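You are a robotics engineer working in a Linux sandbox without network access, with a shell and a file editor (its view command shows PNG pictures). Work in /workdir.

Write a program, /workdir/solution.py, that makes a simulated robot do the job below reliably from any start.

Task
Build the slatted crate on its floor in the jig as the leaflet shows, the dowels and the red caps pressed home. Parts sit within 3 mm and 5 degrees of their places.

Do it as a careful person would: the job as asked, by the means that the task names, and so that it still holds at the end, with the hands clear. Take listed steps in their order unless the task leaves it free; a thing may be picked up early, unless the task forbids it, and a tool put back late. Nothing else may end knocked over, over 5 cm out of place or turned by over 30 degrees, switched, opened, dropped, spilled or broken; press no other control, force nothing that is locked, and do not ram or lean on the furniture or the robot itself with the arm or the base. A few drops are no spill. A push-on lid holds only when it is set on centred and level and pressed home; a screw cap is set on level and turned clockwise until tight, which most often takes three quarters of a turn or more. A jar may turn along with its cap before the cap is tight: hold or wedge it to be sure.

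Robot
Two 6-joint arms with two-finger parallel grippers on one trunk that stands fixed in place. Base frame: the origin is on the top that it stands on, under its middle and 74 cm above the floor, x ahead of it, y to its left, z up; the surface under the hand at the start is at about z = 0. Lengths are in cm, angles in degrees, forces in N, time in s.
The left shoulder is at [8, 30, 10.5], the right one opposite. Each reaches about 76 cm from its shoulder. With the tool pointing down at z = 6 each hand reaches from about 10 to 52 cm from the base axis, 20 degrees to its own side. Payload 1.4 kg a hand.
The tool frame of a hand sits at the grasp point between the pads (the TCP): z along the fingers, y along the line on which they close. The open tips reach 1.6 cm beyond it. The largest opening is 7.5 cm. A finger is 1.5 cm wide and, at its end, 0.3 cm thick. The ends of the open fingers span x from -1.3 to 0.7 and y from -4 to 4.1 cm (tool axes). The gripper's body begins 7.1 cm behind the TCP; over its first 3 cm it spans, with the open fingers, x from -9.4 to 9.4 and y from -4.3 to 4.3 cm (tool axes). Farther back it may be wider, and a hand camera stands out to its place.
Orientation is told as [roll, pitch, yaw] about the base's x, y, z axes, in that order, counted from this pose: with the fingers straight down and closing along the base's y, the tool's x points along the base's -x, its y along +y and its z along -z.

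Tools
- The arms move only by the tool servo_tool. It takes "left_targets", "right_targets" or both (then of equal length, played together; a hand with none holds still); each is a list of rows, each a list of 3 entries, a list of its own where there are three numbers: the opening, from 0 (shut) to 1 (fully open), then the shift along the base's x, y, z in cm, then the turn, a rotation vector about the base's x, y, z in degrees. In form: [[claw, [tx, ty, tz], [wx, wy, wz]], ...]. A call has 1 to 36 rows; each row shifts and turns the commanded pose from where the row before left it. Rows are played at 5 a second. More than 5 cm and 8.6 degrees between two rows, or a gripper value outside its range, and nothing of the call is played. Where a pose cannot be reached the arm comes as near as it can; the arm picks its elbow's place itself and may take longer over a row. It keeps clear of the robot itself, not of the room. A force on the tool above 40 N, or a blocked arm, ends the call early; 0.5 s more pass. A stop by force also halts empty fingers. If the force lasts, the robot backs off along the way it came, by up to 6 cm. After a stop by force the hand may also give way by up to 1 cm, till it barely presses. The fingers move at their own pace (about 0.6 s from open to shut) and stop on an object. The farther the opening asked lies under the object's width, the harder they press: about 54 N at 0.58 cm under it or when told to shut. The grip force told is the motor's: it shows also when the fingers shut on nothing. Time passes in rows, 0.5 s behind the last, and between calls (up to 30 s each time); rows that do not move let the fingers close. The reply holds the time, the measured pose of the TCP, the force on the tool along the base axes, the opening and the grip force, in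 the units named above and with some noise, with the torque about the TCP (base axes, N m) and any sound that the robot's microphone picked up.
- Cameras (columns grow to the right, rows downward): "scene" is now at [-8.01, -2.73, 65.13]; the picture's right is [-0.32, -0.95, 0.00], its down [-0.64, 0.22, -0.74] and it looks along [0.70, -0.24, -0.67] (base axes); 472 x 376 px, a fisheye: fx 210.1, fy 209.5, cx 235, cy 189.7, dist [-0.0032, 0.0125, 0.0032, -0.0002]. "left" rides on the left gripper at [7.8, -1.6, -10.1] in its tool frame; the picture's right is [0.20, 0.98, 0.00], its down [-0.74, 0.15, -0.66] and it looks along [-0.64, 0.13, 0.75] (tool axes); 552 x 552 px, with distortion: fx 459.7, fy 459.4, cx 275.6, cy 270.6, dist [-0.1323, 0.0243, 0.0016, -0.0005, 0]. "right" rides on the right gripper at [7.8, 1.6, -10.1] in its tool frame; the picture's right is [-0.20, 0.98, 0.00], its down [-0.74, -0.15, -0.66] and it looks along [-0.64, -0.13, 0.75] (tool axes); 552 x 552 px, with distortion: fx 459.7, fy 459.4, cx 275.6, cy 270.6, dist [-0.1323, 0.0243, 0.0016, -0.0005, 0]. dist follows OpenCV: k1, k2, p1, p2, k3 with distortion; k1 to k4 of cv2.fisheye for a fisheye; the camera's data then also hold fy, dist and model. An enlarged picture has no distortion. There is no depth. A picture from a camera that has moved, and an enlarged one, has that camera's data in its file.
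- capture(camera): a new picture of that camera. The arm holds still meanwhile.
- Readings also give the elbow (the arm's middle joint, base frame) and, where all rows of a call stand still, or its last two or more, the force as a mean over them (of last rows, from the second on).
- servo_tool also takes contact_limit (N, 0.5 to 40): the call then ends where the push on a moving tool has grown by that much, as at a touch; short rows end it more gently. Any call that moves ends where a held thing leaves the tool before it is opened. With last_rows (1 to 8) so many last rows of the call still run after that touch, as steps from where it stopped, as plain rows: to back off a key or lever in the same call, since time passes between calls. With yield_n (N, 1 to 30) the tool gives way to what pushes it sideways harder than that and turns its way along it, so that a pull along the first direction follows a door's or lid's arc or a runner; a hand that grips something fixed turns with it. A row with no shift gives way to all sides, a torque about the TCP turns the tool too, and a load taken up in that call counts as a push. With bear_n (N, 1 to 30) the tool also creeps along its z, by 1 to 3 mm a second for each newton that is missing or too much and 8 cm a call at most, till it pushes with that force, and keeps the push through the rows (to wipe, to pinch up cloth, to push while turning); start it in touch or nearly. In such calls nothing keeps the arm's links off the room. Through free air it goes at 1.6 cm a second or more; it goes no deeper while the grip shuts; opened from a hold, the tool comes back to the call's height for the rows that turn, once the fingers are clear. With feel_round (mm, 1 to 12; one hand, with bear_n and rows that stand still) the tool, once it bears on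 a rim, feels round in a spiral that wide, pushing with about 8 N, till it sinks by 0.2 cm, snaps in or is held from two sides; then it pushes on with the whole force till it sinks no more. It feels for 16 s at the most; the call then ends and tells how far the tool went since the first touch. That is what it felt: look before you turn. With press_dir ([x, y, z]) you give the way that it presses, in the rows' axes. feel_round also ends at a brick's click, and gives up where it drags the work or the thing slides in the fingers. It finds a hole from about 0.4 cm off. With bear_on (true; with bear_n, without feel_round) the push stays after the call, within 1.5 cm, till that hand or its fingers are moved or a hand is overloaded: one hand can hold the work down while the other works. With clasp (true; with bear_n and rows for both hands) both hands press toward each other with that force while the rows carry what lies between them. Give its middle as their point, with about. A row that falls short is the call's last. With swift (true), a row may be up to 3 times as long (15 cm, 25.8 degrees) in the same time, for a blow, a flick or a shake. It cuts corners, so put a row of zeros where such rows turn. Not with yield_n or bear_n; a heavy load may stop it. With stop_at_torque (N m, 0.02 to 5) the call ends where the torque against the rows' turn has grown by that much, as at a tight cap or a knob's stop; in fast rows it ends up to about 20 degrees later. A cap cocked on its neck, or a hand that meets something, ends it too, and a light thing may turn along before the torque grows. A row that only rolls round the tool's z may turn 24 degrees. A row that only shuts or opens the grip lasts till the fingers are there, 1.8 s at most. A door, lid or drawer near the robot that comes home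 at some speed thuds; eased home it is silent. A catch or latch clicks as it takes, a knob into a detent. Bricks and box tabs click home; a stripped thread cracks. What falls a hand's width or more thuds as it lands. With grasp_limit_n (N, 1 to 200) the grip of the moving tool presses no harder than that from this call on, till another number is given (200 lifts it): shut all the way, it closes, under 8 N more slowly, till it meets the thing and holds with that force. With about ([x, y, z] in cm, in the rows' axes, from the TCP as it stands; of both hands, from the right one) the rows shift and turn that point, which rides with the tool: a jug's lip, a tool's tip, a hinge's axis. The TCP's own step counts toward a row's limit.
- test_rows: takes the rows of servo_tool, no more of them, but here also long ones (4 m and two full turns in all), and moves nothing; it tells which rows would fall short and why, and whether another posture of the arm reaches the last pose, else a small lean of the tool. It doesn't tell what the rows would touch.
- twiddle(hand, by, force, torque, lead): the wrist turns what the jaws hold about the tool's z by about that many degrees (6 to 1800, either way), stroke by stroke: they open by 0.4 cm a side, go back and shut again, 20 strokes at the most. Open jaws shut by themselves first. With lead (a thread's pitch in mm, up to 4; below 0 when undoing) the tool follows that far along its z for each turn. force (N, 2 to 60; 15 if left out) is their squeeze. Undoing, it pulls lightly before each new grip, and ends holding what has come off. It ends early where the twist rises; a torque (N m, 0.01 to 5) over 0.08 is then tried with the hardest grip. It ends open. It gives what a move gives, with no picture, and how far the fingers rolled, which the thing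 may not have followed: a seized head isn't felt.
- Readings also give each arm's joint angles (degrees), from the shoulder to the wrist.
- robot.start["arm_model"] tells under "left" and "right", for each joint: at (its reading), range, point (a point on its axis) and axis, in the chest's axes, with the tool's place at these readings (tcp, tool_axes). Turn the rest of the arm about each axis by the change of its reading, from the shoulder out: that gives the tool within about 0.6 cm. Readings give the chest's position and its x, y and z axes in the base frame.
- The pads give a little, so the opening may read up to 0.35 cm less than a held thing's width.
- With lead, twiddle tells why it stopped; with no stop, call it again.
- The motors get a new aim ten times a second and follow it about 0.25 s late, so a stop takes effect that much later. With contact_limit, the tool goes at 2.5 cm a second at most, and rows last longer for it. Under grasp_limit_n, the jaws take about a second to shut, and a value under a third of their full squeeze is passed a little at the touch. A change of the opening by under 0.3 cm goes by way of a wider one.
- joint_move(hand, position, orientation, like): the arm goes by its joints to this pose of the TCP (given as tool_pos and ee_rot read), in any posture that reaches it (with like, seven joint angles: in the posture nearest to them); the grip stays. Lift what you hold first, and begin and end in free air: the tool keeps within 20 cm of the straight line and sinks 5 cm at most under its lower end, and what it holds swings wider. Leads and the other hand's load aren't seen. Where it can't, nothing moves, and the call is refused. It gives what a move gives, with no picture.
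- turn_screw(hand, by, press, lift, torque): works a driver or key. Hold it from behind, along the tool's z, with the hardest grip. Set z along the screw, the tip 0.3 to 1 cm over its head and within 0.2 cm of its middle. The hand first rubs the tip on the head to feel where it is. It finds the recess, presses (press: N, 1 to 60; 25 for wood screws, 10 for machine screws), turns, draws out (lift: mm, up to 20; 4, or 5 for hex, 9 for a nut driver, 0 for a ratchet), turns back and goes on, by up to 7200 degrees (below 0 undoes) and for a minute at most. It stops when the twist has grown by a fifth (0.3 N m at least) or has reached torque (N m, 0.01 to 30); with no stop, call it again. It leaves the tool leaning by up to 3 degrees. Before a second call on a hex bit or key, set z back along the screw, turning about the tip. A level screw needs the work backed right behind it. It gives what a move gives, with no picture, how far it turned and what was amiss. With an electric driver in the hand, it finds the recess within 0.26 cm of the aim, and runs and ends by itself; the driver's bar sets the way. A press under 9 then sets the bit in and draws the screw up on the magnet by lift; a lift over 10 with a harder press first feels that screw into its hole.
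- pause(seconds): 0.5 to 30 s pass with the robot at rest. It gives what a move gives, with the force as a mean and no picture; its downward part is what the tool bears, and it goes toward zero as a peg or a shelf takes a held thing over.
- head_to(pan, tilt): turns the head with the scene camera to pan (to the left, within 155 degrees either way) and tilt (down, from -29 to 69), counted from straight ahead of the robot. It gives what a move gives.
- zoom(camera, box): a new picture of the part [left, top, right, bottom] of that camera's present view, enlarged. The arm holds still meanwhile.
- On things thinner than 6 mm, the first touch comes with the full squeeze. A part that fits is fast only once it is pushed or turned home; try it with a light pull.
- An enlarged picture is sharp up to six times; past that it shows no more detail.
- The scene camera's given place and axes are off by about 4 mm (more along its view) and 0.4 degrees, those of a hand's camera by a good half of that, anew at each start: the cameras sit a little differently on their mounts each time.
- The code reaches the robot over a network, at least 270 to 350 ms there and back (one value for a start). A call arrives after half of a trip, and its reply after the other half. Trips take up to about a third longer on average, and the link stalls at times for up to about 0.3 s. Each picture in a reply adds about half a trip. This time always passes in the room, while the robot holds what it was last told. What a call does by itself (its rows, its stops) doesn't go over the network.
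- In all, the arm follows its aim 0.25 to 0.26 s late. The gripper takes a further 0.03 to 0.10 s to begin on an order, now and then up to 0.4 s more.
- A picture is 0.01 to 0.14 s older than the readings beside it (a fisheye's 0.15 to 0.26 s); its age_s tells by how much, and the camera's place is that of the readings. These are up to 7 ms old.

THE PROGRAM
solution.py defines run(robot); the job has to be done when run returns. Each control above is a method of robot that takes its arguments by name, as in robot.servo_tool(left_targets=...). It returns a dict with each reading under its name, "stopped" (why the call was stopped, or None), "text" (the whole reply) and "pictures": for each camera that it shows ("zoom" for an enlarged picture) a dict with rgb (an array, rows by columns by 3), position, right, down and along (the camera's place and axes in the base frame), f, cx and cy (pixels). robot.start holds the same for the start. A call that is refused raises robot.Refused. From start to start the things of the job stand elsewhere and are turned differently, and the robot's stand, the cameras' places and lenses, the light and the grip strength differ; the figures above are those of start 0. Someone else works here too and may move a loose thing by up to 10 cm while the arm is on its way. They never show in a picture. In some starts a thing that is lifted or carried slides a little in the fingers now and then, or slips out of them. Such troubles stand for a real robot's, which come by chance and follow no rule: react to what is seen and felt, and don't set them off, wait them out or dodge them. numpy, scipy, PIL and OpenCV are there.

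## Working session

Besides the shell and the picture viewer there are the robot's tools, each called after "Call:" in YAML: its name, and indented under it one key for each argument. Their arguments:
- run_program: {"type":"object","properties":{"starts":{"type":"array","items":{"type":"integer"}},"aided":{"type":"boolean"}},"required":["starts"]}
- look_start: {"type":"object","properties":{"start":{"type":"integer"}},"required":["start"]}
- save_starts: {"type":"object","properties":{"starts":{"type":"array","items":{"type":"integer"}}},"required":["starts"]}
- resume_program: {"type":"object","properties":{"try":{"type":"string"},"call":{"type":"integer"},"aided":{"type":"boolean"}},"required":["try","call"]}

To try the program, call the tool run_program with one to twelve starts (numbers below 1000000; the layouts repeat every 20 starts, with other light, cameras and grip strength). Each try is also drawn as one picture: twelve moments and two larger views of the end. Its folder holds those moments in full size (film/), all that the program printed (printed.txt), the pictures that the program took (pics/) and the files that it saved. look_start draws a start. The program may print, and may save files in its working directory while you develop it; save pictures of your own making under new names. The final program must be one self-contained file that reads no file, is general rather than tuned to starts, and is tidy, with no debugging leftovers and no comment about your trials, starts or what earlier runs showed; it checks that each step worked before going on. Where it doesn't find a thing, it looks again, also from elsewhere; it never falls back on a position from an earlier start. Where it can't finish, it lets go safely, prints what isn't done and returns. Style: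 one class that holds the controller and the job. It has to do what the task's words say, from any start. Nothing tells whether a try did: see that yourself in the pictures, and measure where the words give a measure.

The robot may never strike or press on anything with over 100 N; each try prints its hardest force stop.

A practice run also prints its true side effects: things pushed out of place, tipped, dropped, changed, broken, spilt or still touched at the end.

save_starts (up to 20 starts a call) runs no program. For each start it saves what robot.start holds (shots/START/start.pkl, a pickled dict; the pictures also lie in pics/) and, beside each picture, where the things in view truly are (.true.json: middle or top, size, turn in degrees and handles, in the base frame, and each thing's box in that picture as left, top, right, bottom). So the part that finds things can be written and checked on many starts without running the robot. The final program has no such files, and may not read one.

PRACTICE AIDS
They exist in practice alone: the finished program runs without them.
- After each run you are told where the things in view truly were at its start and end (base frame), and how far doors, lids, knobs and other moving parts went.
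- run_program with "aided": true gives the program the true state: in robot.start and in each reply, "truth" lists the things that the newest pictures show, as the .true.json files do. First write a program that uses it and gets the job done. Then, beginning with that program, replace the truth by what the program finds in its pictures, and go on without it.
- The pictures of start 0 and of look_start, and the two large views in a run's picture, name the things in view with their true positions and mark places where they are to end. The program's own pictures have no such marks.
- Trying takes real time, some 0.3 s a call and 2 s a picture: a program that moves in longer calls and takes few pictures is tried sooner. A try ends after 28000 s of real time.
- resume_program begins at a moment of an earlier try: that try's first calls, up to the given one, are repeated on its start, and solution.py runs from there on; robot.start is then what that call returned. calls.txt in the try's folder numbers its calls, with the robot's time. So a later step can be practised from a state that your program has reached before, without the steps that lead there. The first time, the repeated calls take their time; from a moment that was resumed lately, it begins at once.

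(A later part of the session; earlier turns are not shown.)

Call:
run_program:
  starts: [1,102,104,105,107,109,113,114,115,116,117,119]

```text
start 1: the program crashed; ended at 37 s after 38 calls; force stops 0; side effects: none; picture: runs/010_start1/film.png
truly, at the start (base frame, cm): long drilled slat middle [13.0, 50.6, 0.8], turned -134.0 degrees; long drilled slat middle [38.3, 40.0, 0.8], turned -91.0 degrees; short drilled slat middle [9.2, -6.5, 0.8], turned 85.0 degrees; short drilled slat middle [55.6, 1.6, 0.8], turned 92.0 degrees; green slat middle [28.4, 40.1, 0.8], turned -86.0 degrees; green slat middle [45.2, 42.0, 0.8], turned -88.0 degrees; short drilled slat middle [48.8, -7.5, 0.8], turned 74.0 degrees; short drilled slat middle [24.3, -16.8, 0.8], turned -130.0 degrees; long drilled slat middle [50.4, 41.9, 0.8], turned -90.0 degrees; long drilled slat middle [33.3, 40.0, 0.8], turned -90.0 degrees; crate handle middle [38.8, -16.1, 2.3], turned 70.0 degrees; crate handle middle [58.6, -31.1, 2.3], turned 14.0 degrees; corner dowel middle [23.8, -31.0, 6.8], turned -90.0 degrees; corner dowel middle [28.8, -30.9, 6.8], turned -91.0 degrees; corner dowel middle [33.8, -31.0, 6.8], turned -85.0 degrees; corner dowel middle [38.8, -31.0, 6.8], turned -90.0 degrees
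truly, at the end (base frame, cm): long drilled slat middle [13.0, 50.6, 0.8], turned -134.0 degrees; long drilled slat middle [38.3, 40.0, 0.8], turned -91.0 degrees; short drilled slat middle [9.2, -6.5, 0.8], turned 85.0 degrees; short drilled slat middle [55.6, 1.6, 0.8], turned 92.0 degrees; green slat middle [28.4, 40.1, 0.8], turned -86.0 degrees; green slat middle [45.2, 42.0, 0.8], turned -88.0 degrees; short drilled slat middle [48.8, -7.5, 0.8], turned 74.0 degrees; short drilled slat middle [24.3, -16.8, 0.8], turned -130.0 degrees; long drilled slat middle [50.4, 41.9, 0.8], turned -90.0 degrees; long drilled slat middle [33.3, 40.0, 0.8], turned -90.0 degrees; crate handle middle [38.8, -16.1, 2.3], turned 70.0 degrees; crate handle middle [58.6, -31.1, 2.3], turned 14.0 degrees; corner dowel middle [23.8, -31.0, 6.8], turned -90.0 degrees; corner dowel middle [28.8, -30.9, 6.8], turned -91.0 degrees; corner dowel middle [33.8, -31.0, 6.8], turned -85.0 degrees; corner dowel middle [38.8, -31.0, 6.8], turned -90.0 degrees
Traceback (most recent call last):
  File "solution.py", line 115, in run
    try: job(d)
         ~~~^^^
  File "solution.py", line 129, in job
    p=robot.start['head pan, tilt']
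      ^^^^^
NameError: name 'robot' is not defined

start 102: the program crashed; ended at 35 s after 38 calls; force stops 0; side effects: none; picture: runs/010_start102/film.png
truly, at the start (base frame, cm): long drilled slat middle [10.3, -2.5, 0.8], turned 98.0 degrees; long drilled slat middle [39.3, 11.9, 0.8], turned -85.0 degrees; short drilled slat middle [16.0, -33.5, 0.8], turned -96.0 degrees; short drilled slat middle [33.8, -46.9, 0.8], turned -89.0 degrees; green slat middle [17.1, -1.0, 0.8], turned -92.0 degrees; green slat middle [44.6, 11.2, 0.8], turned -90.0 degrees; short drilled slat middle [19.6, -48.7, 0.8], turned 8.0 degrees; long drilled slat middle [49.4, 8.5, 0.8], turned -91.0 degrees; long drilled slat middle [29.8, 12.9, 0.8], turned -67.0 degrees; crate handle middle [60.0, -29.2, 2.3], turned 100.0 degrees; crate handle middle [55.2, -53.2, 2.3], turned -40.0 degrees; corner dowel middle [23.8, -61.0, 6.8], turned -90.0 degrees; corner dowel middle [28.8, -61.0, 6.8], turned -90.0 degrees; corner dowel middle [33.8, -61.0, 6.8], turned -90.0 degrees; corner dowel middle [38.8, -61.0, 6.8], turned -90.0 degrees; dowel cap middle [21.7, -12.2, 1.1], turned 10.0 degrees
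truly, at the end (base frame, cm): long drilled slat middle [10.3, -2.5, 0.8], turned 98.0 degrees; long drilled slat middle [39.3, 11.9, 0.8], turned -85.0 degrees; short drilled slat middle [16.0, -33.5, 0.8], turned -96.0 degrees; short drilled slat middle [33.8, -46.9, 0.8], turned -89.0 degrees; green slat middle [17.1, -1.0, 0.8], turned -92.0 degrees; green slat middle [44.6, 11.2, 0.8], turned -90.0 degrees; short drilled slat middle [19.6, -48.7, 0.8], turned 8.0 degrees; short drilled slat middle [55.4, -64.7, 0.8], turned -171.0 degrees; long drilled slat middle [49.4, 8.5, 0.8], turned -91.0 degrees; long drilled slat middle [29.8, 12.9, 0.8], turned -67.0 degrees; crate handle middle [60.0, -29.2, 2.3], turned 100.0 degrees; crate handle middle [55.2, -53.2, 2.3], turned -40.0 degrees; corner dowel middle [23.8, -61.0, 6.8], turned -90.0 degrees; corner dowel middle [28.8, -61.0, 6.8], turned -90.0 degrees; corner dowel middle [33.8, -61.0, 6.8], turned -90.0 degrees; corner dowel middle [38.8, -61.0, 6.8], turned -90.0 degrees
Traceback (most recent call last):
  File "solution.py", line 115, in run
    try: job(d)
         ~~~^^^
  File "solution.py", line 129, in job
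    p=robot.start['head pan, tilt']
      ^^^^^
NameError: name 'robot' is not defined

start 104: the program crashed; ended at 36 s after 38 calls; force stops 0; side effects: none; picture: runs/010_start104/film.png
truly, at the start (base frame, cm): long drilled slat middle [1.1, 47.4, 0.8], turned -36.0 degrees; long drilled slat middle [33.5, 53.0, 0.8], turned -85.0 degrees; short drilled slat middle [19.9, -4.3, 0.8], turned -118.0 degrees; short drilled slat middle [48.2, -16.8, 0.8], turned 178.0 degrees; green slat middle [17.2, 50.7, 0.8], turned -96.0 degrees; green slat middle [40.4, 57.5, 0.8], turned -88.0 degrees; short drilled slat middle [7.6, -12.8, 0.8], turned 76.0 degrees; short drilled slat middle [35.6, -1.4, 0.8], turned -95.0 degrees; long drilled slat middle [44.8, 55.0, 0.8], turned -90.0 degrees; long drilled slat middle [25.0, 56.4, 0.8], turned -89.0 degrees; crate handle middle [10.5, 10.7, 2.3], turned 166.0 degrees; crate handle middle [52.4, 12.5, 2.3], turned 132.0 degrees; corner dowel middle [18.8, -16.0, 6.8], turned -90.0 degrees; corner dowel middle [23.8, -16.0, 6.8], turned -90.0 degrees; corner dowel middle [28.8, -16.0, 6.8], turned -90.0 degrees; corner dowel middle [33.8, -16.0, 6.8], turned -90.0 degrees
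truly, at the end (base frame, cm): long drilled slat middle [1.1, 47.4, 0.8], turned -36.0 degrees; long drilled slat middle [33.5, 53.0, 0.8], turned -85.0 degrees; short drilled slat middle [19.9, -4.3, 0.8], turned -118.0 degrees; short drilled slat middle [48.2, -16.8, 0.8], turned 178.0 degrees; green slat middle [17.2, 50.7, 0.8], turned -96.0 degrees; green slat middle [40.4, 57.5, 0.8], turned -88.0 degrees; short drilled slat middle [7.6, -12.8, 0.8], turned 76.0 degrees; short drilled slat middle [35.6, -1.4, 0.8], turned -95.0 degrees; long drilled slat middle [44.8, 55.0, 0.8], turned -90.0 degrees; crate handle middle [10.5, 10.7, 2.3], turned 166.0 degrees; crate handle middle [52.4, 12.5, 2.3], turned 132.0 degrees; corner dowel middle [18.8, -16.0, 6.8], turned -90.0 degrees; corner dowel middle [23.8, -16.0, 6.8], turned -90.0 degrees; corner dowel middle [28.8, -16.0, 6.8], turned -90.0 degrees; corner dowel middle [33.8, -16.0, 6.8], turned -90.0 degrees; dowel cap middle [15.5, 19.5, 1.1], turned 62.0 degrees
Traceback (most recent call last):
  File "solution.py", line 115, in run
    try: job(d)
         ~~~^^^
  File "solution.py", line 129, in job
    p=robot.start['head pan, tilt']
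      ^^^^^
NameError: name 'robot' is not defined

start 105: the program crashed; ended at 38 s after 38 calls; force stops 0; side effects: none; picture: runs/010_start105/film.png
truly, at the start (base frame, cm): long drilled slat middle [14.9, 6.2, 0.8], turned -84.0 degrees; long drilled slat middle [38.2, 15.6, 0.8], turned 91.0 degrees; short drilled slat middle [9.6, -43.8, 0.8], turned -27.0 degrees; short drilled slat middle [29.5, -45.1, 0.8], turned 72.0 degrees; green slat middle [27.1, 12.3, 0.8], turned -87.0 degrees; green slat middle [43.9, 11.0, 0.8], turned -94.0 degrees; short drilled slat middle [3.9, -56.0, 0.8], turned -155.0 degrees; short drilled slat middle [37.0, -46.3, 0.8], turned -86.0 degrees; long drilled slat middle [48.8, 1.5, 0.8], turned -90.0 degrees; long drilled slat middle [32.6, 9.7, 0.8], turned -90.0 degrees; crate handle middle [15.3, -23.5, 2.3], turned -102.0 degrees; crate handle middle [51.8, -43.8, 2.3], turned 27.0 degrees; corner dowel middle [23.8, -61.0, 6.8], turned -90.0 degrees; corner dowel middle [28.8, -61.0, 6.8], turned -90.0 degrees; corner dowel middle [33.8, -61.0, 6.8], turned -90.0 degrees; corner dowel middle [38.8, -61.0, 6.8], turned -90.0 degrees
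truly, at the end (base frame, cm): long drilled slat middle [14.9, 6.2, 0.8], turned -84.0 degrees; long drilled slat middle [38.2, 15.6, 0.8], turned 91.0 degrees; short drilled slat middle [9.6, -43.8, 0.8], turned -27.0 degrees; short drilled slat middle [29.5, -45.1, 0.8], turned 72.0 degrees; green slat middle [27.1, 12.3, 0.8], turned -87.0 degrees; green slat middle [43.9, 11.0, 0.8], turned -94.0 degrees; short drilled slat middle [37.0, -46.3, 0.8], turned -86.0 degrees; long drilled slat middle [48.8, 1.5, 0.8], turned -90.0 degrees; long drilled slat middle [32.6, 9.7, 0.8], turned -90.0 degrees; crate handle middle [15.3, -23.5, 2.3], turned -102.0 degrees; crate handle middle [51.8, -43.8, 2.3], turned 27.0 degrees; corner dowel middle [23.8, -61.0, 6.8], turned -90.0 degrees; corner dowel middle [28.8, -61.0, 6.8], turned -90.0 degrees; corner dowel middle [33.8, -61.0, 6.8], turned -90.0 degrees; corner dowel middle [38.8, -61.0, 6.8], turned -90.0 degrees; dowel cap middle [51.0, -19.9, 1.1], turned 166.0 degrees
Traceback (most recent call last):
  File "solution.py", line 115, in run
    try: job(d)
         ~~~^^^
  File "solution.py", line 129, in job
    p=robot.start['head pan, tilt']
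      ^^^^^
NameError: name 'robot' is not defined

start 107: the program crashed; ended at 37 s after 38 calls; force stops 0; side effects: none; picture: runs/010_start107/film.png
truly, at the start (base frame, cm): long drilled slat middle [23.2, 49.1, 0.8], turned -90.0 degrees; long drilled slat middle [36.4, 52.5, 0.8], turned -111.0 degrees; short drilled slat middle [31.1, -7.8, 0.8], turned -75.0 degrees; short drilled slat middle [57.2, 2.7, 0.8], turned -35.0 degrees; green slat middle [27.8, 50.0, 0.8], turned -90.0 degrees; green slat middle [44.6, 52.5, 0.8], turned -89.0 degrees; short drilled slat middle [24.4, -5.4, 0.8], turned -86.0 degrees; short drilled slat middle [11.0, -11.3, 0.8], turned -74.0 degrees; long drilled slat middle [49.7, 50.5, 0.8], turned -88.0 degrees; long drilled slat middle [8.3, 49.0, 0.8], turned 106.0 degrees; crate handle middle [23.8, -26.8, 2.3], turned -174.0 degrees; crate handle middle [50.4, -12.5, 2.3], turned 9.0 degrees; corner dowel middle [23.8, -21.0, 6.8], turned -90.0 degrees; corner dowel middle [28.8, -21.0, 6.8], turned -90.0 degrees; corner dowel middle [33.8, -21.0, 6.8], turned -90.0 degrees; corner dowel middle [38.8, -21.0, 6.8], turned -90.0 degrees
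truly, at the end (base frame, cm): short drilled slat middle [31.1, -7.8, 0.8], turned -75.0 degrees; short drilled slat middle [57.2, 2.7, 0.8], turned -35.0 degrees; green slat middle [27.8, 50.0, 0.8], turned -90.0 degrees; green slat middle [44.6, 52.5, 0.8], turned -89.0 degrees; short drilled slat middle [24.4, -5.4, 0.8], turned -86.0 degrees; short drilled slat middle [11.0, -11.3, 0.8], turned -74.0 degrees; long drilled slat middle [49.7, 50.5, 0.8], turned -88.0 degrees; long drilled slat middle [8.3, 49.0, 0.8], turned 106.0 degrees; crate handle middle [23.8, -26.8, 2.3], turned -174.0 degrees; crate handle middle [50.4, -12.5, 2.3], turned 9.0 degrees; corner dowel middle [23.8, -21.0, 6.8], turned -90.0 degrees; corner dowel middle [28.8, -21.0, 6.8], turned -90.0 degrees; corner dowel middle [33.8, -21.0, 6.8], turned -90.0 degrees; corner dowel middle [38.8, -21.0, 6.8], turned -90.0 degrees; dowel cap middle [8.8, 14.6, 1.1], turned 69.0 degrees; dowel cap middle [48.7, 32.1, 1.1], turned 46.0 degrees
Traceback (most recent call last):
  File "solution.py", line 115, in run
    try: job(d)
         ~~~^^^
  File "solution.py", line 129, in job
    p=robot.start['head pan, tilt']
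      ^^^^^
NameError: name 'robot' is not defined

start 109: the program crashed; ended at 36 s after 38 calls; force stops 0; side effects: none; picture: runs/010_start109/film.png
truly, at the start (base frame, cm): long drilled slat middle [19.5, 57.8, 0.8], turned -88.0 degrees; long drilled slat middle [36.6, 61.0, 0.8], turned -82.0 degrees; short drilled slat middle [58.7, 2.1, 0.8], turned 49.0 degrees; short drilled slat middle [58.2, 15.2, 0.8], turned -18.0 degrees; green slat middle [0.8, 48.8, 0.8], turned -64.0 degrees; short drilled slat middle [10.1, -12.5, 0.8], turned 93.0 degrees; short drilled slat middle [12.4, 15.0, 0.8], turned -118.0 degrees; long drilled slat middle [49.9, 61.2, 0.8], turned -91.0 degrees; long drilled slat middle [27.1, 59.4, 0.8], turned 104.0 degrees; crate handle middle [31.6, 3.5, 2.3], turned -119.0 degrees; crate handle middle [56.6, 23.0, 2.3], turned 6.0 degrees; corner dowel middle [23.8, -11.0, 6.8], turned -90.0 degrees; corner dowel middle [28.8, -11.0, 6.8], turned -90.0 degrees; corner dowel middle [33.8, -11.0, 6.8], turned -90.0 degrees; corner dowel middle [38.8, -11.0, 6.8], turned -90.0 degrees; dowel cap middle [22.5, 16.0, 1.1], turned 60.0 degrees
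truly, at the end (base frame, cm): long drilled slat middle [19.5, 57.8, 0.8], turned -88.0 degrees; short drilled slat middle [58.7, 2.1, 0.8], turned 49.0 degrees; short drilled slat middle [58.2, 15.2, 0.8], turned -18.0 degrees; green slat middle [0.8, 48.8, 0.8], turned -64.0 degrees; short drilled slat middle [10.1, -12.5, 0.8], turned 93.0 degrees; short drilled slat middle [12.4, 15.0, 0.8], turned -118.0 degrees; long drilled slat middle [49.9, 61.2, 0.8], turned -91.0 degrees; long drilled slat middle [27.1, 59.4, 0.8], turned 104.0 degrees; crate handle middle [31.6, 3.5, 2.3], turned -119.0 degrees; crate handle middle [56.6, 23.0, 2.3], turned 6.0 degrees; corner dowel middle [23.8, -11.0, 6.8], turned -90.0 degrees; corner dowel middle [28.8, -11.0, 6.8], turned -90.0 degrees; corner dowel middle [33.8, -11.0, 6.8], turned -90.0 degrees; corner dowel middle [38.8, -11.0, 6.8], turned -90.0 degrees; dowel cap middle [22.5, 16.0, 1.1], turned 60.0 degrees; dowel cap middle [49.8, 31.2, 1.1], turned 110.0 degrees
Traceback (most recent call last):
  File "solution.py", line 115, in run
    try: job(d)
         ~~~^^^
  File "solution.py", line 129, in job
    p=robot.start['head pan, tilt']
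      ^^^^^
NameError: name 'robot' is not defined

start 113: the program crashed; ended at 34 s after 38 calls; force stops 0; side effects: none; picture: runs/010_start113/film.png
truly, at the start (base frame, cm): long drilled slat middle [10.1, 54.6, 0.8], turned -100.0 degrees; long drilled slat middle [38.5, 58.6, 0.8], turned -89.0 degrees; short drilled slat middle [35.0, 5.3, 0.8], turned 102.0 degrees; short drilled slat middle [46.3, 7.0, 0.8], turned 90.0 degrees; green slat middle [27.7, 61.1, 0.8], turned -92.0 degrees; green slat middle [45.0, 58.1, 0.8], turned -93.0 degrees; short drilled slat middle [19.2, 9.6, 0.8], turned 117.0 degrees; short drilled slat middle [58.5, 15.0, 0.8], turned 144.0 degrees; long drilled slat middle [50.5, 60.4, 0.8], turned -90.0 degrees; long drilled slat middle [33.1, 64.2, 0.8], turned -89.0 degrees; crate handle middle [37.4, -14.9, 2.3], turned 5.0 degrees; crate handle middle [51.9, -5.9, 2.3], turned 167.0 degrees; corner dowel middle [23.8, -11.0, 6.8], turned -90.0 degrees; corner dowel middle [28.8, -11.0, 6.8], turned -90.0 degrees; corner dowel middle [33.8, -11.0, 6.8], turned -90.0 degrees; corner dowel middle [38.8, -11.0, 6.8], turned -90.0 degrees
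truly, at the end (base frame, cm): long drilled slat middle [10.1, 54.6, 0.8], turned -100.0 degrees; short drilled slat middle [35.0, 5.3, 0.8], turned 102.0 degrees; short drilled slat middle [46.3, 7.0, 0.8], turned 90.0 degrees; green slat middle [45.0, 58.1, 0.8], turned -93.0 degrees; short drilled slat middle [19.2, 9.6, 0.8], turned 117.0 degrees; short drilled slat middle [58.5, 15.0, 0.8], turned 144.0 degrees; long drilled slat middle [50.5, 60.4, 0.8], turned -90.0 degrees; crate handle middle [37.4, -14.9, 2.3], turned 5.0 degrees; crate handle middle [51.9, -5.9, 2.3], turned 167.0 degrees; corner dowel middle [23.8, -11.0, 6.8], turned -90.0 degrees; corner dowel middle [28.8, -11.0, 6.8], turned -90.0 degrees; corner dowel middle [33.8, -11.0, 6.8], turned -90.0 degrees; corner dowel middle [38.8, -11.0, 6.8], turned -90.0 degrees; dowel cap middle [21.8, 25.4, 1.1], turned 129.0 degrees; dowel cap middle [17.6, -6.1, 1.1], turned 61.0 degrees; dowel cap middle [2.5, 14.2, 1.1], turned 125.0 degrees
Traceback (most recent call last):
  File "solution.py", line 115, in run
    try: job(d)
         ~~~^^^
  File "solution.py", line 129, in job
    p=robot.start['head pan, tilt']
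      ^^^^^
NameError: name 'robot' is not defined

start 114: the program crashed; ended at 37 s after 38 calls; force stops 0; side effects: none; picture: runs/010_start114/film.png
truly, at the start (base frame, cm): long drilled slat middle [19.0, 60.7, 0.8], turned -143.0 degrees; long drilled slat middle [39.6, 48.8, 0.8], turned -92.0 degrees; short drilled slat middle [27.9, -9.2, 0.8], turned -94.0 degrees; short drilled slat middle [39.8, -7.4, 0.8], turned 40.0 degrees; green slat middle [22.2, 21.5, 0.8], turned 95.0 degrees; green slat middle [44.3, 50.0, 0.8], turned -90.0 degrees; short drilled slat middle [4.5, -18.5, 0.8], turned 167.0 degrees; short drilled slat middle [55.1, -15.7, 0.8], turned 85.0 degrees; long drilled slat middle [49.1, 55.5, 0.8], turned -88.0 degrees; long drilled slat middle [33.2, 52.2, 0.8], turned -86.0 degrees; crate handle middle [11.8, 7.5, 2.3], turned -117.0 degrees; crate handle middle [63.5, 2.2, 2.3], turned 138.0 degrees; corner dowel middle [23.8, -21.0, 6.8], turned -90.0 degrees; corner dowel middle [28.8, -21.0, 6.8], turned -90.0 degrees; corner dowel middle [33.8, -21.0, 6.8], turned -90.0 degrees; corner dowel middle [38.8, -21.0, 6.8], turned -90.0 degrees
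truly, at the end (base frame, cm): long drilled slat middle [19.0, 60.7, 0.8], turned -143.0 degrees; long drilled slat middle [39.6, 48.8, 0.8], turned -92.0 degrees; short drilled slat middle [27.9, -9.2, 0.8], turned -94.0 degrees; short drilled slat middle [39.8, -7.4, 0.8], turned 40.0 degrees; green slat middle [22.2, 21.5, 0.8], turned 95.0 degrees; green slat middle [44.3, 50.0, 0.8], turned -90.0 degrees; short drilled slat middle [4.5, -18.5, 0.8], turned 167.0 degrees; short drilled slat middle [55.1, -15.7, 0.8], turned 85.0 degrees; long drilled slat middle [49.1, 55.5, 0.8], turned -88.0 degrees; long drilled slat middle [33.2, 52.2, 0.8], turned -86.0 degrees; crate handle middle [11.8, 7.5, 2.3], turned -117.0 degrees; crate handle middle [63.5, 2.2, 2.3], turned 138.0 degrees; corner dowel middle [23.8, -21.0, 6.8], turned -90.0 degrees; corner dowel middle [28.8, -21.0, 6.8], turned -90.0 degrees; corner dowel middle [33.8, -21.0, 6.8], turned -90.0 degrees; corner dowel middle [38.8, -21.0, 6.8], turned -90.0 degrees
Traceback (most recent call last):
  File "solution.py", line 115, in run
    try: job(d)
         ~~~^^^
  File "solution.py", line 129, in job
    p=robot.start['head pan, tilt']
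      ^^^^^
NameError: name 'robot' is not defined

start 115: the program crashed; ended at 37 s after 38 calls; force stops 0; side effects: none; picture: runs/010_start115/film.png
truly, at the start (base frame, cm): long drilled slat middle [11.7, 14.3, 0.8], turned 8.0 degrees; long drilled slat middle [38.1, 8.9, 0.8], turned -90.0 degrees; short drilled slat middle [25.3, -38.7, 0.8], turned 151.0 degrees; short drilled slat middle [56.8, -22.3, 0.8], turned 177.0 degrees; green slat middle [27.3, 12.1, 0.8], turned -87.0 degrees; green slat middle [43.0, 10.7, 0.8], turned -90.0 degrees; short drilled slat middle [5.2, -43.6, 0.8], turned 159.0 degrees; short drilled slat middle [60.4, -35.1, 0.8], turned 72.0 degrees; long drilled slat middle [48.9, 9.2, 0.8], turned -85.0 degrees; long drilled slat middle [33.8, 9.2, 0.8], turned -92.0 degrees; crate handle middle [58.6, -60.7, 2.3], turned -179.0 degrees; crate handle middle [40.6, -44.3, 2.3], turned -96.0 degrees; corner dowel middle [23.8, -61.0, 6.8], turned -90.0 degrees; corner dowel middle [28.8, -61.0, 6.8], turned -90.0 degrees; corner dowel middle [33.8, -61.0, 6.8], turned -90.0 degrees; dowel cap middle [17.2, -21.1, 1.1], turned 177.0 degrees
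truly, at the end (base frame, cm): long drilled slat middle [11.7, 14.3, 0.8], turned 8.0 degrees; long drilled slat middle [38.1, 8.9, 0.8], turned -90.0 degrees; short drilled slat middle [25.3, -38.7, 0.8], turned 151.0 degrees; short drilled slat middle [56.8, -22.3, 0.8], turned 177.0 degrees; green slat middle [27.3, 12.1, 0.8], turned -87.0 degrees; green slat middle [43.0, 10.7, 0.8], turned -90.0 degrees; short drilled slat middle [5.2, -43.6, 0.8], turned 159.0 degrees; short drilled slat middle [60.4, -35.1, 0.8], turned 72.0 degrees; long drilled slat middle [48.9, 9.2, 0.8], turned -85.0 degrees; long drilled slat middle [33.8, 9.2, 0.8], turned -92.0 degrees; crate handle middle [58.6, -60.7, 2.3], turned -179.0 degrees; crate handle middle [40.6, -44.3, 2.3], turned -96.0 degrees; corner dowel middle [23.8, -61.0, 6.8], turned -90.0 degrees; corner dowel middle [28.8, -61.0, 6.8], turned -90.0 degrees; corner dowel middle [33.8, -61.0, 6.8], turned -90.0 degrees; corner dowel middle [38.8, -61.0, 6.8], turned -90.0 degrees
Traceback (most recent call last):
  File "solution.py", line 115, in run
    try: job(d)
         ~~~^^^
  File "solution.py", line 129, in job
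    p=robot.start['head pan, tilt']
      ^^^^^
NameError: name 'robot' is not defined

start 116: the program crashed; ended at 35 s after 38 calls; force stops 0; side effects: none; picture: runs/010_start116/film.png
truly, at the start (base frame, cm): long drilled slat middle [13.7, 74.3, 0.8], turned 70.0 degrees; long drilled slat middle [39.8, 69.7, 0.8], turned -88.0 degrees; short drilled slat middle [13.7, 45.8, 0.8], turned -110.0 degrees; short drilled slat middle [46.1, 9.3, 0.8], turned -89.0 degrees; green slat middle [26.5, 71.8, 0.8], turned -89.0 degrees; green slat middle [44.3, 70.0, 0.8], turned -90.0 degrees; short drilled slat middle [8.0, 14.1, 0.8], turned 48.0 degrees; short drilled slat middle [39.6, 13.7, 0.8], turned -109.0 degrees; long drilled slat middle [33.0, 67.7, 0.8], turned -91.0 degrees; crate handle middle [29.4, 14.2, 2.3], turned -85.0 degrees; crate handle middle [65.1, 17.6, 2.3], turned -90.0 degrees; corner dowel middle [23.8, -1.0, 6.8], turned -90.0 degrees; corner dowel middle [28.8, -1.0, 6.8], turned -90.0 degrees; corner dowel middle [33.8, -1.0, 6.8], turned -90.0 degrees; corner dowel middle [38.8, -1.0, 6.8], turned -90.0 degrees; dowel cap middle [50.8, 50.9, 1.1], turned 177.0 degrees
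truly, at the end (base frame, cm): long drilled slat middle [13.7, 74.3, 0.8], turned 70.0 degrees; short drilled slat middle [46.1, 9.3, 0.8], turned -89.0 degrees; green slat middle [26.5, 71.8, 0.8], turned -89.0 degrees; short drilled slat middle [8.0, 14.1, 0.8], turned 48.0 degrees; short drilled slat middle [39.6, 13.7, 0.8], turned -109.0 degrees; long drilled slat middle [50.5, 65.7, 0.8], turned -91.0 degrees; crate handle middle [29.4, 14.2, 2.3], turned -85.0 degrees; crate handle middle [65.1, 17.6, 2.3], turned -90.0 degrees; corner dowel middle [23.8, -1.0, 6.8], turned -90.0 degrees; corner dowel middle [28.8, -1.0, 6.8], turned -90.0 degrees; corner dowel middle [33.8, -1.0, 6.8], turned -90.0 degrees; corner dowel middle [38.8, -1.0, 6.8], turned -90.0 degrees; dowel cap middle [50.8, 50.9, 1.1], turned 177.0 degrees; dowel cap middle [18.3, 30.9, 1.1], turned 134.0 degrees; dowel cap middle [56.2, 28.8, 1.1], turned 131.0 degrees; end rim middle [27.8, -28.5, 1.5], turned 0.0 degrees
Traceback (most recent call last):
  File "solution.py", line 115, in run
    try: job(d)
         ~~~^^^
  File "solution.py", line 129, in job
    p=robot.start['head pan, tilt']
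      ^^^^^
NameError: name 'robot' is not defined

start 117: the program crashed; ended at 36 s after 38 calls; force stops 0; side effects: none; picture: runs/010_start117/film.png
truly, at the start (base frame, cm): long drilled slat middle [11.5, 58.0, 0.8], turned 17.0 degrees; long drilled slat middle [39.2, 60.0, 0.8], turned -95.0 degrees; short drilled slat middle [35.3, 0.9, 0.8], turned -72.0 degrees; short drilled slat middle [44.7, 3.3, 0.8], turned 86.0 degrees; green slat middle [28.1, 63.3, 0.8], turned -87.0 degrees; green slat middle [44.3, 60.0, 0.8], turned -90.0 degrees; short drilled slat middle [18.4, 7.0, 0.8], turned -66.0 degrees; short drilled slat middle [57.9, 0.5, 0.8], turned 116.0 degrees; long drilled slat middle [48.7, 68.3, 0.8], turned -89.0 degrees; long drilled slat middle [33.1, 59.7, 0.8], turned -91.0 degrees; crate handle middle [4.7, 13.6, 2.3], turned 122.0 degrees; crate handle middle [57.5, 21.1, 2.3], turned -141.0 degrees; corner dowel middle [23.8, -11.0, 6.8], turned -90.0 degrees; corner dowel middle [28.8, -11.0, 6.8], turned -90.0 degrees; corner dowel middle [33.8, -11.0, 6.8], turned -90.0 degrees; corner dowel middle [38.8, -11.0, 6.8], turned -90.0 degrees
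truly, at the end (base frame, cm): long drilled slat middle [11.5, 58.0, 0.8], turned 17.0 degrees; short drilled slat middle [35.3, 0.9, 0.8], turned -72.0 degrees; short drilled slat middle [44.7, 3.3, 0.8], turned 86.0 degrees; green slat middle [28.1, 63.3, 0.8], turned -87.0 degrees; green slat middle [44.3, 60.0, 0.8], turned -90.0 degrees; short drilled slat middle [18.4, 7.0, 0.8], turned -66.0 degrees; short drilled slat middle [57.9, 0.5, 0.8], turned 116.0 degrees; crate handle middle [4.7, 13.6, 2.3], turned 122.0 degrees; crate handle middle [57.5, 21.1, 2.3], turned -141.0 degrees; corner dowel middle [23.8, -11.0, 6.8], turned -90.0 degrees; corner dowel middle [28.8, -11.0, 6.8], turned -90.0 degrees; corner dowel middle [33.8, -11.0, 6.8], turned -90.0 degrees; corner dowel middle [38.8, -11.0, 6.8], turned -90.0 degrees; dowel cap middle [14.0, 21.3, 1.1], turned -60.0 degrees; dowel cap middle [20.9, 28.6, 1.1], turned 129.0 degrees; dowel cap middle [21.6, 22.2, 1.1], turned 55.0 degrees
Traceback (most recent call last):
  File "solution.py", line 115, in run
    try: job(d)
         ~~~^^^
  File "solution.py", line 129, in job
    p=robot.start['head pan, tilt']
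      ^^^^^
NameError: name 'robot' is not defined

start 119: the program crashed; ended at 36 s after 38 calls; force stops 0; side effects: none; picture: runs/010_start119/film.png
truly, at the start (base frame, cm): long drilled slat middle [16.7, 60.8, 0.8], turned 68.0 degrees; long drilled slat middle [38.7, 69.8, 0.8], turned 96.0 degrees; short drilled slat middle [25.0, 2.5, 0.8], turned -94.0 degrees; short drilled slat middle [61.1, -6.0, 0.8], turned -123.0 degrees; green slat middle [29.1, 59.7, 0.8], turned -90.0 degrees; green slat middle [44.3, 60.0, 0.8], turned -90.0 degrees; short drilled slat middle [12.3, -5.1, 0.8], turned -127.0 degrees; short drilled slat middle [41.5, 14.3, 0.8], turned 0.0 degrees; long drilled slat middle [49.4, 43.8, 0.8], turned 95.0 degrees; long drilled slat middle [33.3, 60.0, 0.8], turned -90.0 degrees; crate handle middle [35.1, 3.0, 2.3], turned -76.0 degrees; crate handle middle [48.2, -10.5, 2.3], turned -86.0 degrees; corner dowel middle [23.8, -11.0, 6.8], turned -90.0 degrees; corner dowel middle [28.8, -11.0, 6.8], turned -90.0 degrees; corner dowel middle [33.8, -11.0, 6.8], turned -90.0 degrees; corner dowel middle [38.8, -11.0, 6.8], turned -90.0 degrees
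truly, at the end (base frame, cm): long drilled slat middle [16.7, 60.8, 0.8], turned 68.0 degrees; short drilled slat middle [25.0, 2.5, 0.8], turned -94.0 degrees; short drilled slat middle [61.1, -6.0, 0.8], turned -123.0 degrees; green slat middle [29.1, 59.7, 0.8], turned -90.0 degrees; green slat middle [44.3, 60.0, 0.8], turned -90.0 degrees; short drilled slat middle [12.3, -5.1, 0.8], turned -127.0 degrees; short drilled slat middle [41.5, 14.3, 0.8], turned 0.0 degrees; long drilled slat middle [49.4, 43.8, 0.8], turned 95.0 degrees; crate handle middle [35.1, 3.0, 2.3], turned -76.0 degrees; crate handle middle [48.2, -10.5, 2.3], turned -86.0 degrees; corner dowel middle [23.8, -11.0, 6.8], turned -90.0 degrees; corner dowel middle [28.8, -11.0, 6.8], turned -90.0 degrees; corner dowel middle [33.8, -11.0, 6.8], turned -90.0 degrees; corner dowel middle [38.8, -11.0, 6.8], turned -90.0 degrees; dowel cap middle [16.4, 15.7, 1.1], turned 3.0 degrees; dowel cap middle [11.0, 11.9, 1.1], turned -81.0 degrees
Traceback (most recent call last):
  File "solution.py", line 115, in run
    try: job(d)
         ~~~^^^
  File "solution.py", line 129, in job
    p=robot.start['head pan, tilt']
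      ^^^^^
NameError: name 'robot' is not defined
```

```bash
cd /workdir; cat runs/010*/log.txt
```

```text
(no output)
```

```bash
cd /workdir && ls && wc -l *.py
```

```text
a1.py
a2.py
a3.py
a4.py
a5.py
a6.py
cal.pkl
cal1.py
cal2.pkl
cal3_006_start1.pkl
cal3_006_start41.pkl
cam.py
dev.py
e.py
kin.py
lib.py
pics
runs
shots
solution.py
start0
tools.py
v
   28 a1.py
   46 a2.py
   36 a3.py
   28 a4.py
   24 a5.py
   10 a6.py
   28 cal1.py
   31 cam.py
   58 dev.py
   23 e.py
   54 kin.py
    4 lib.py
  135 solution.py
   28 tools.py
  533 total
```

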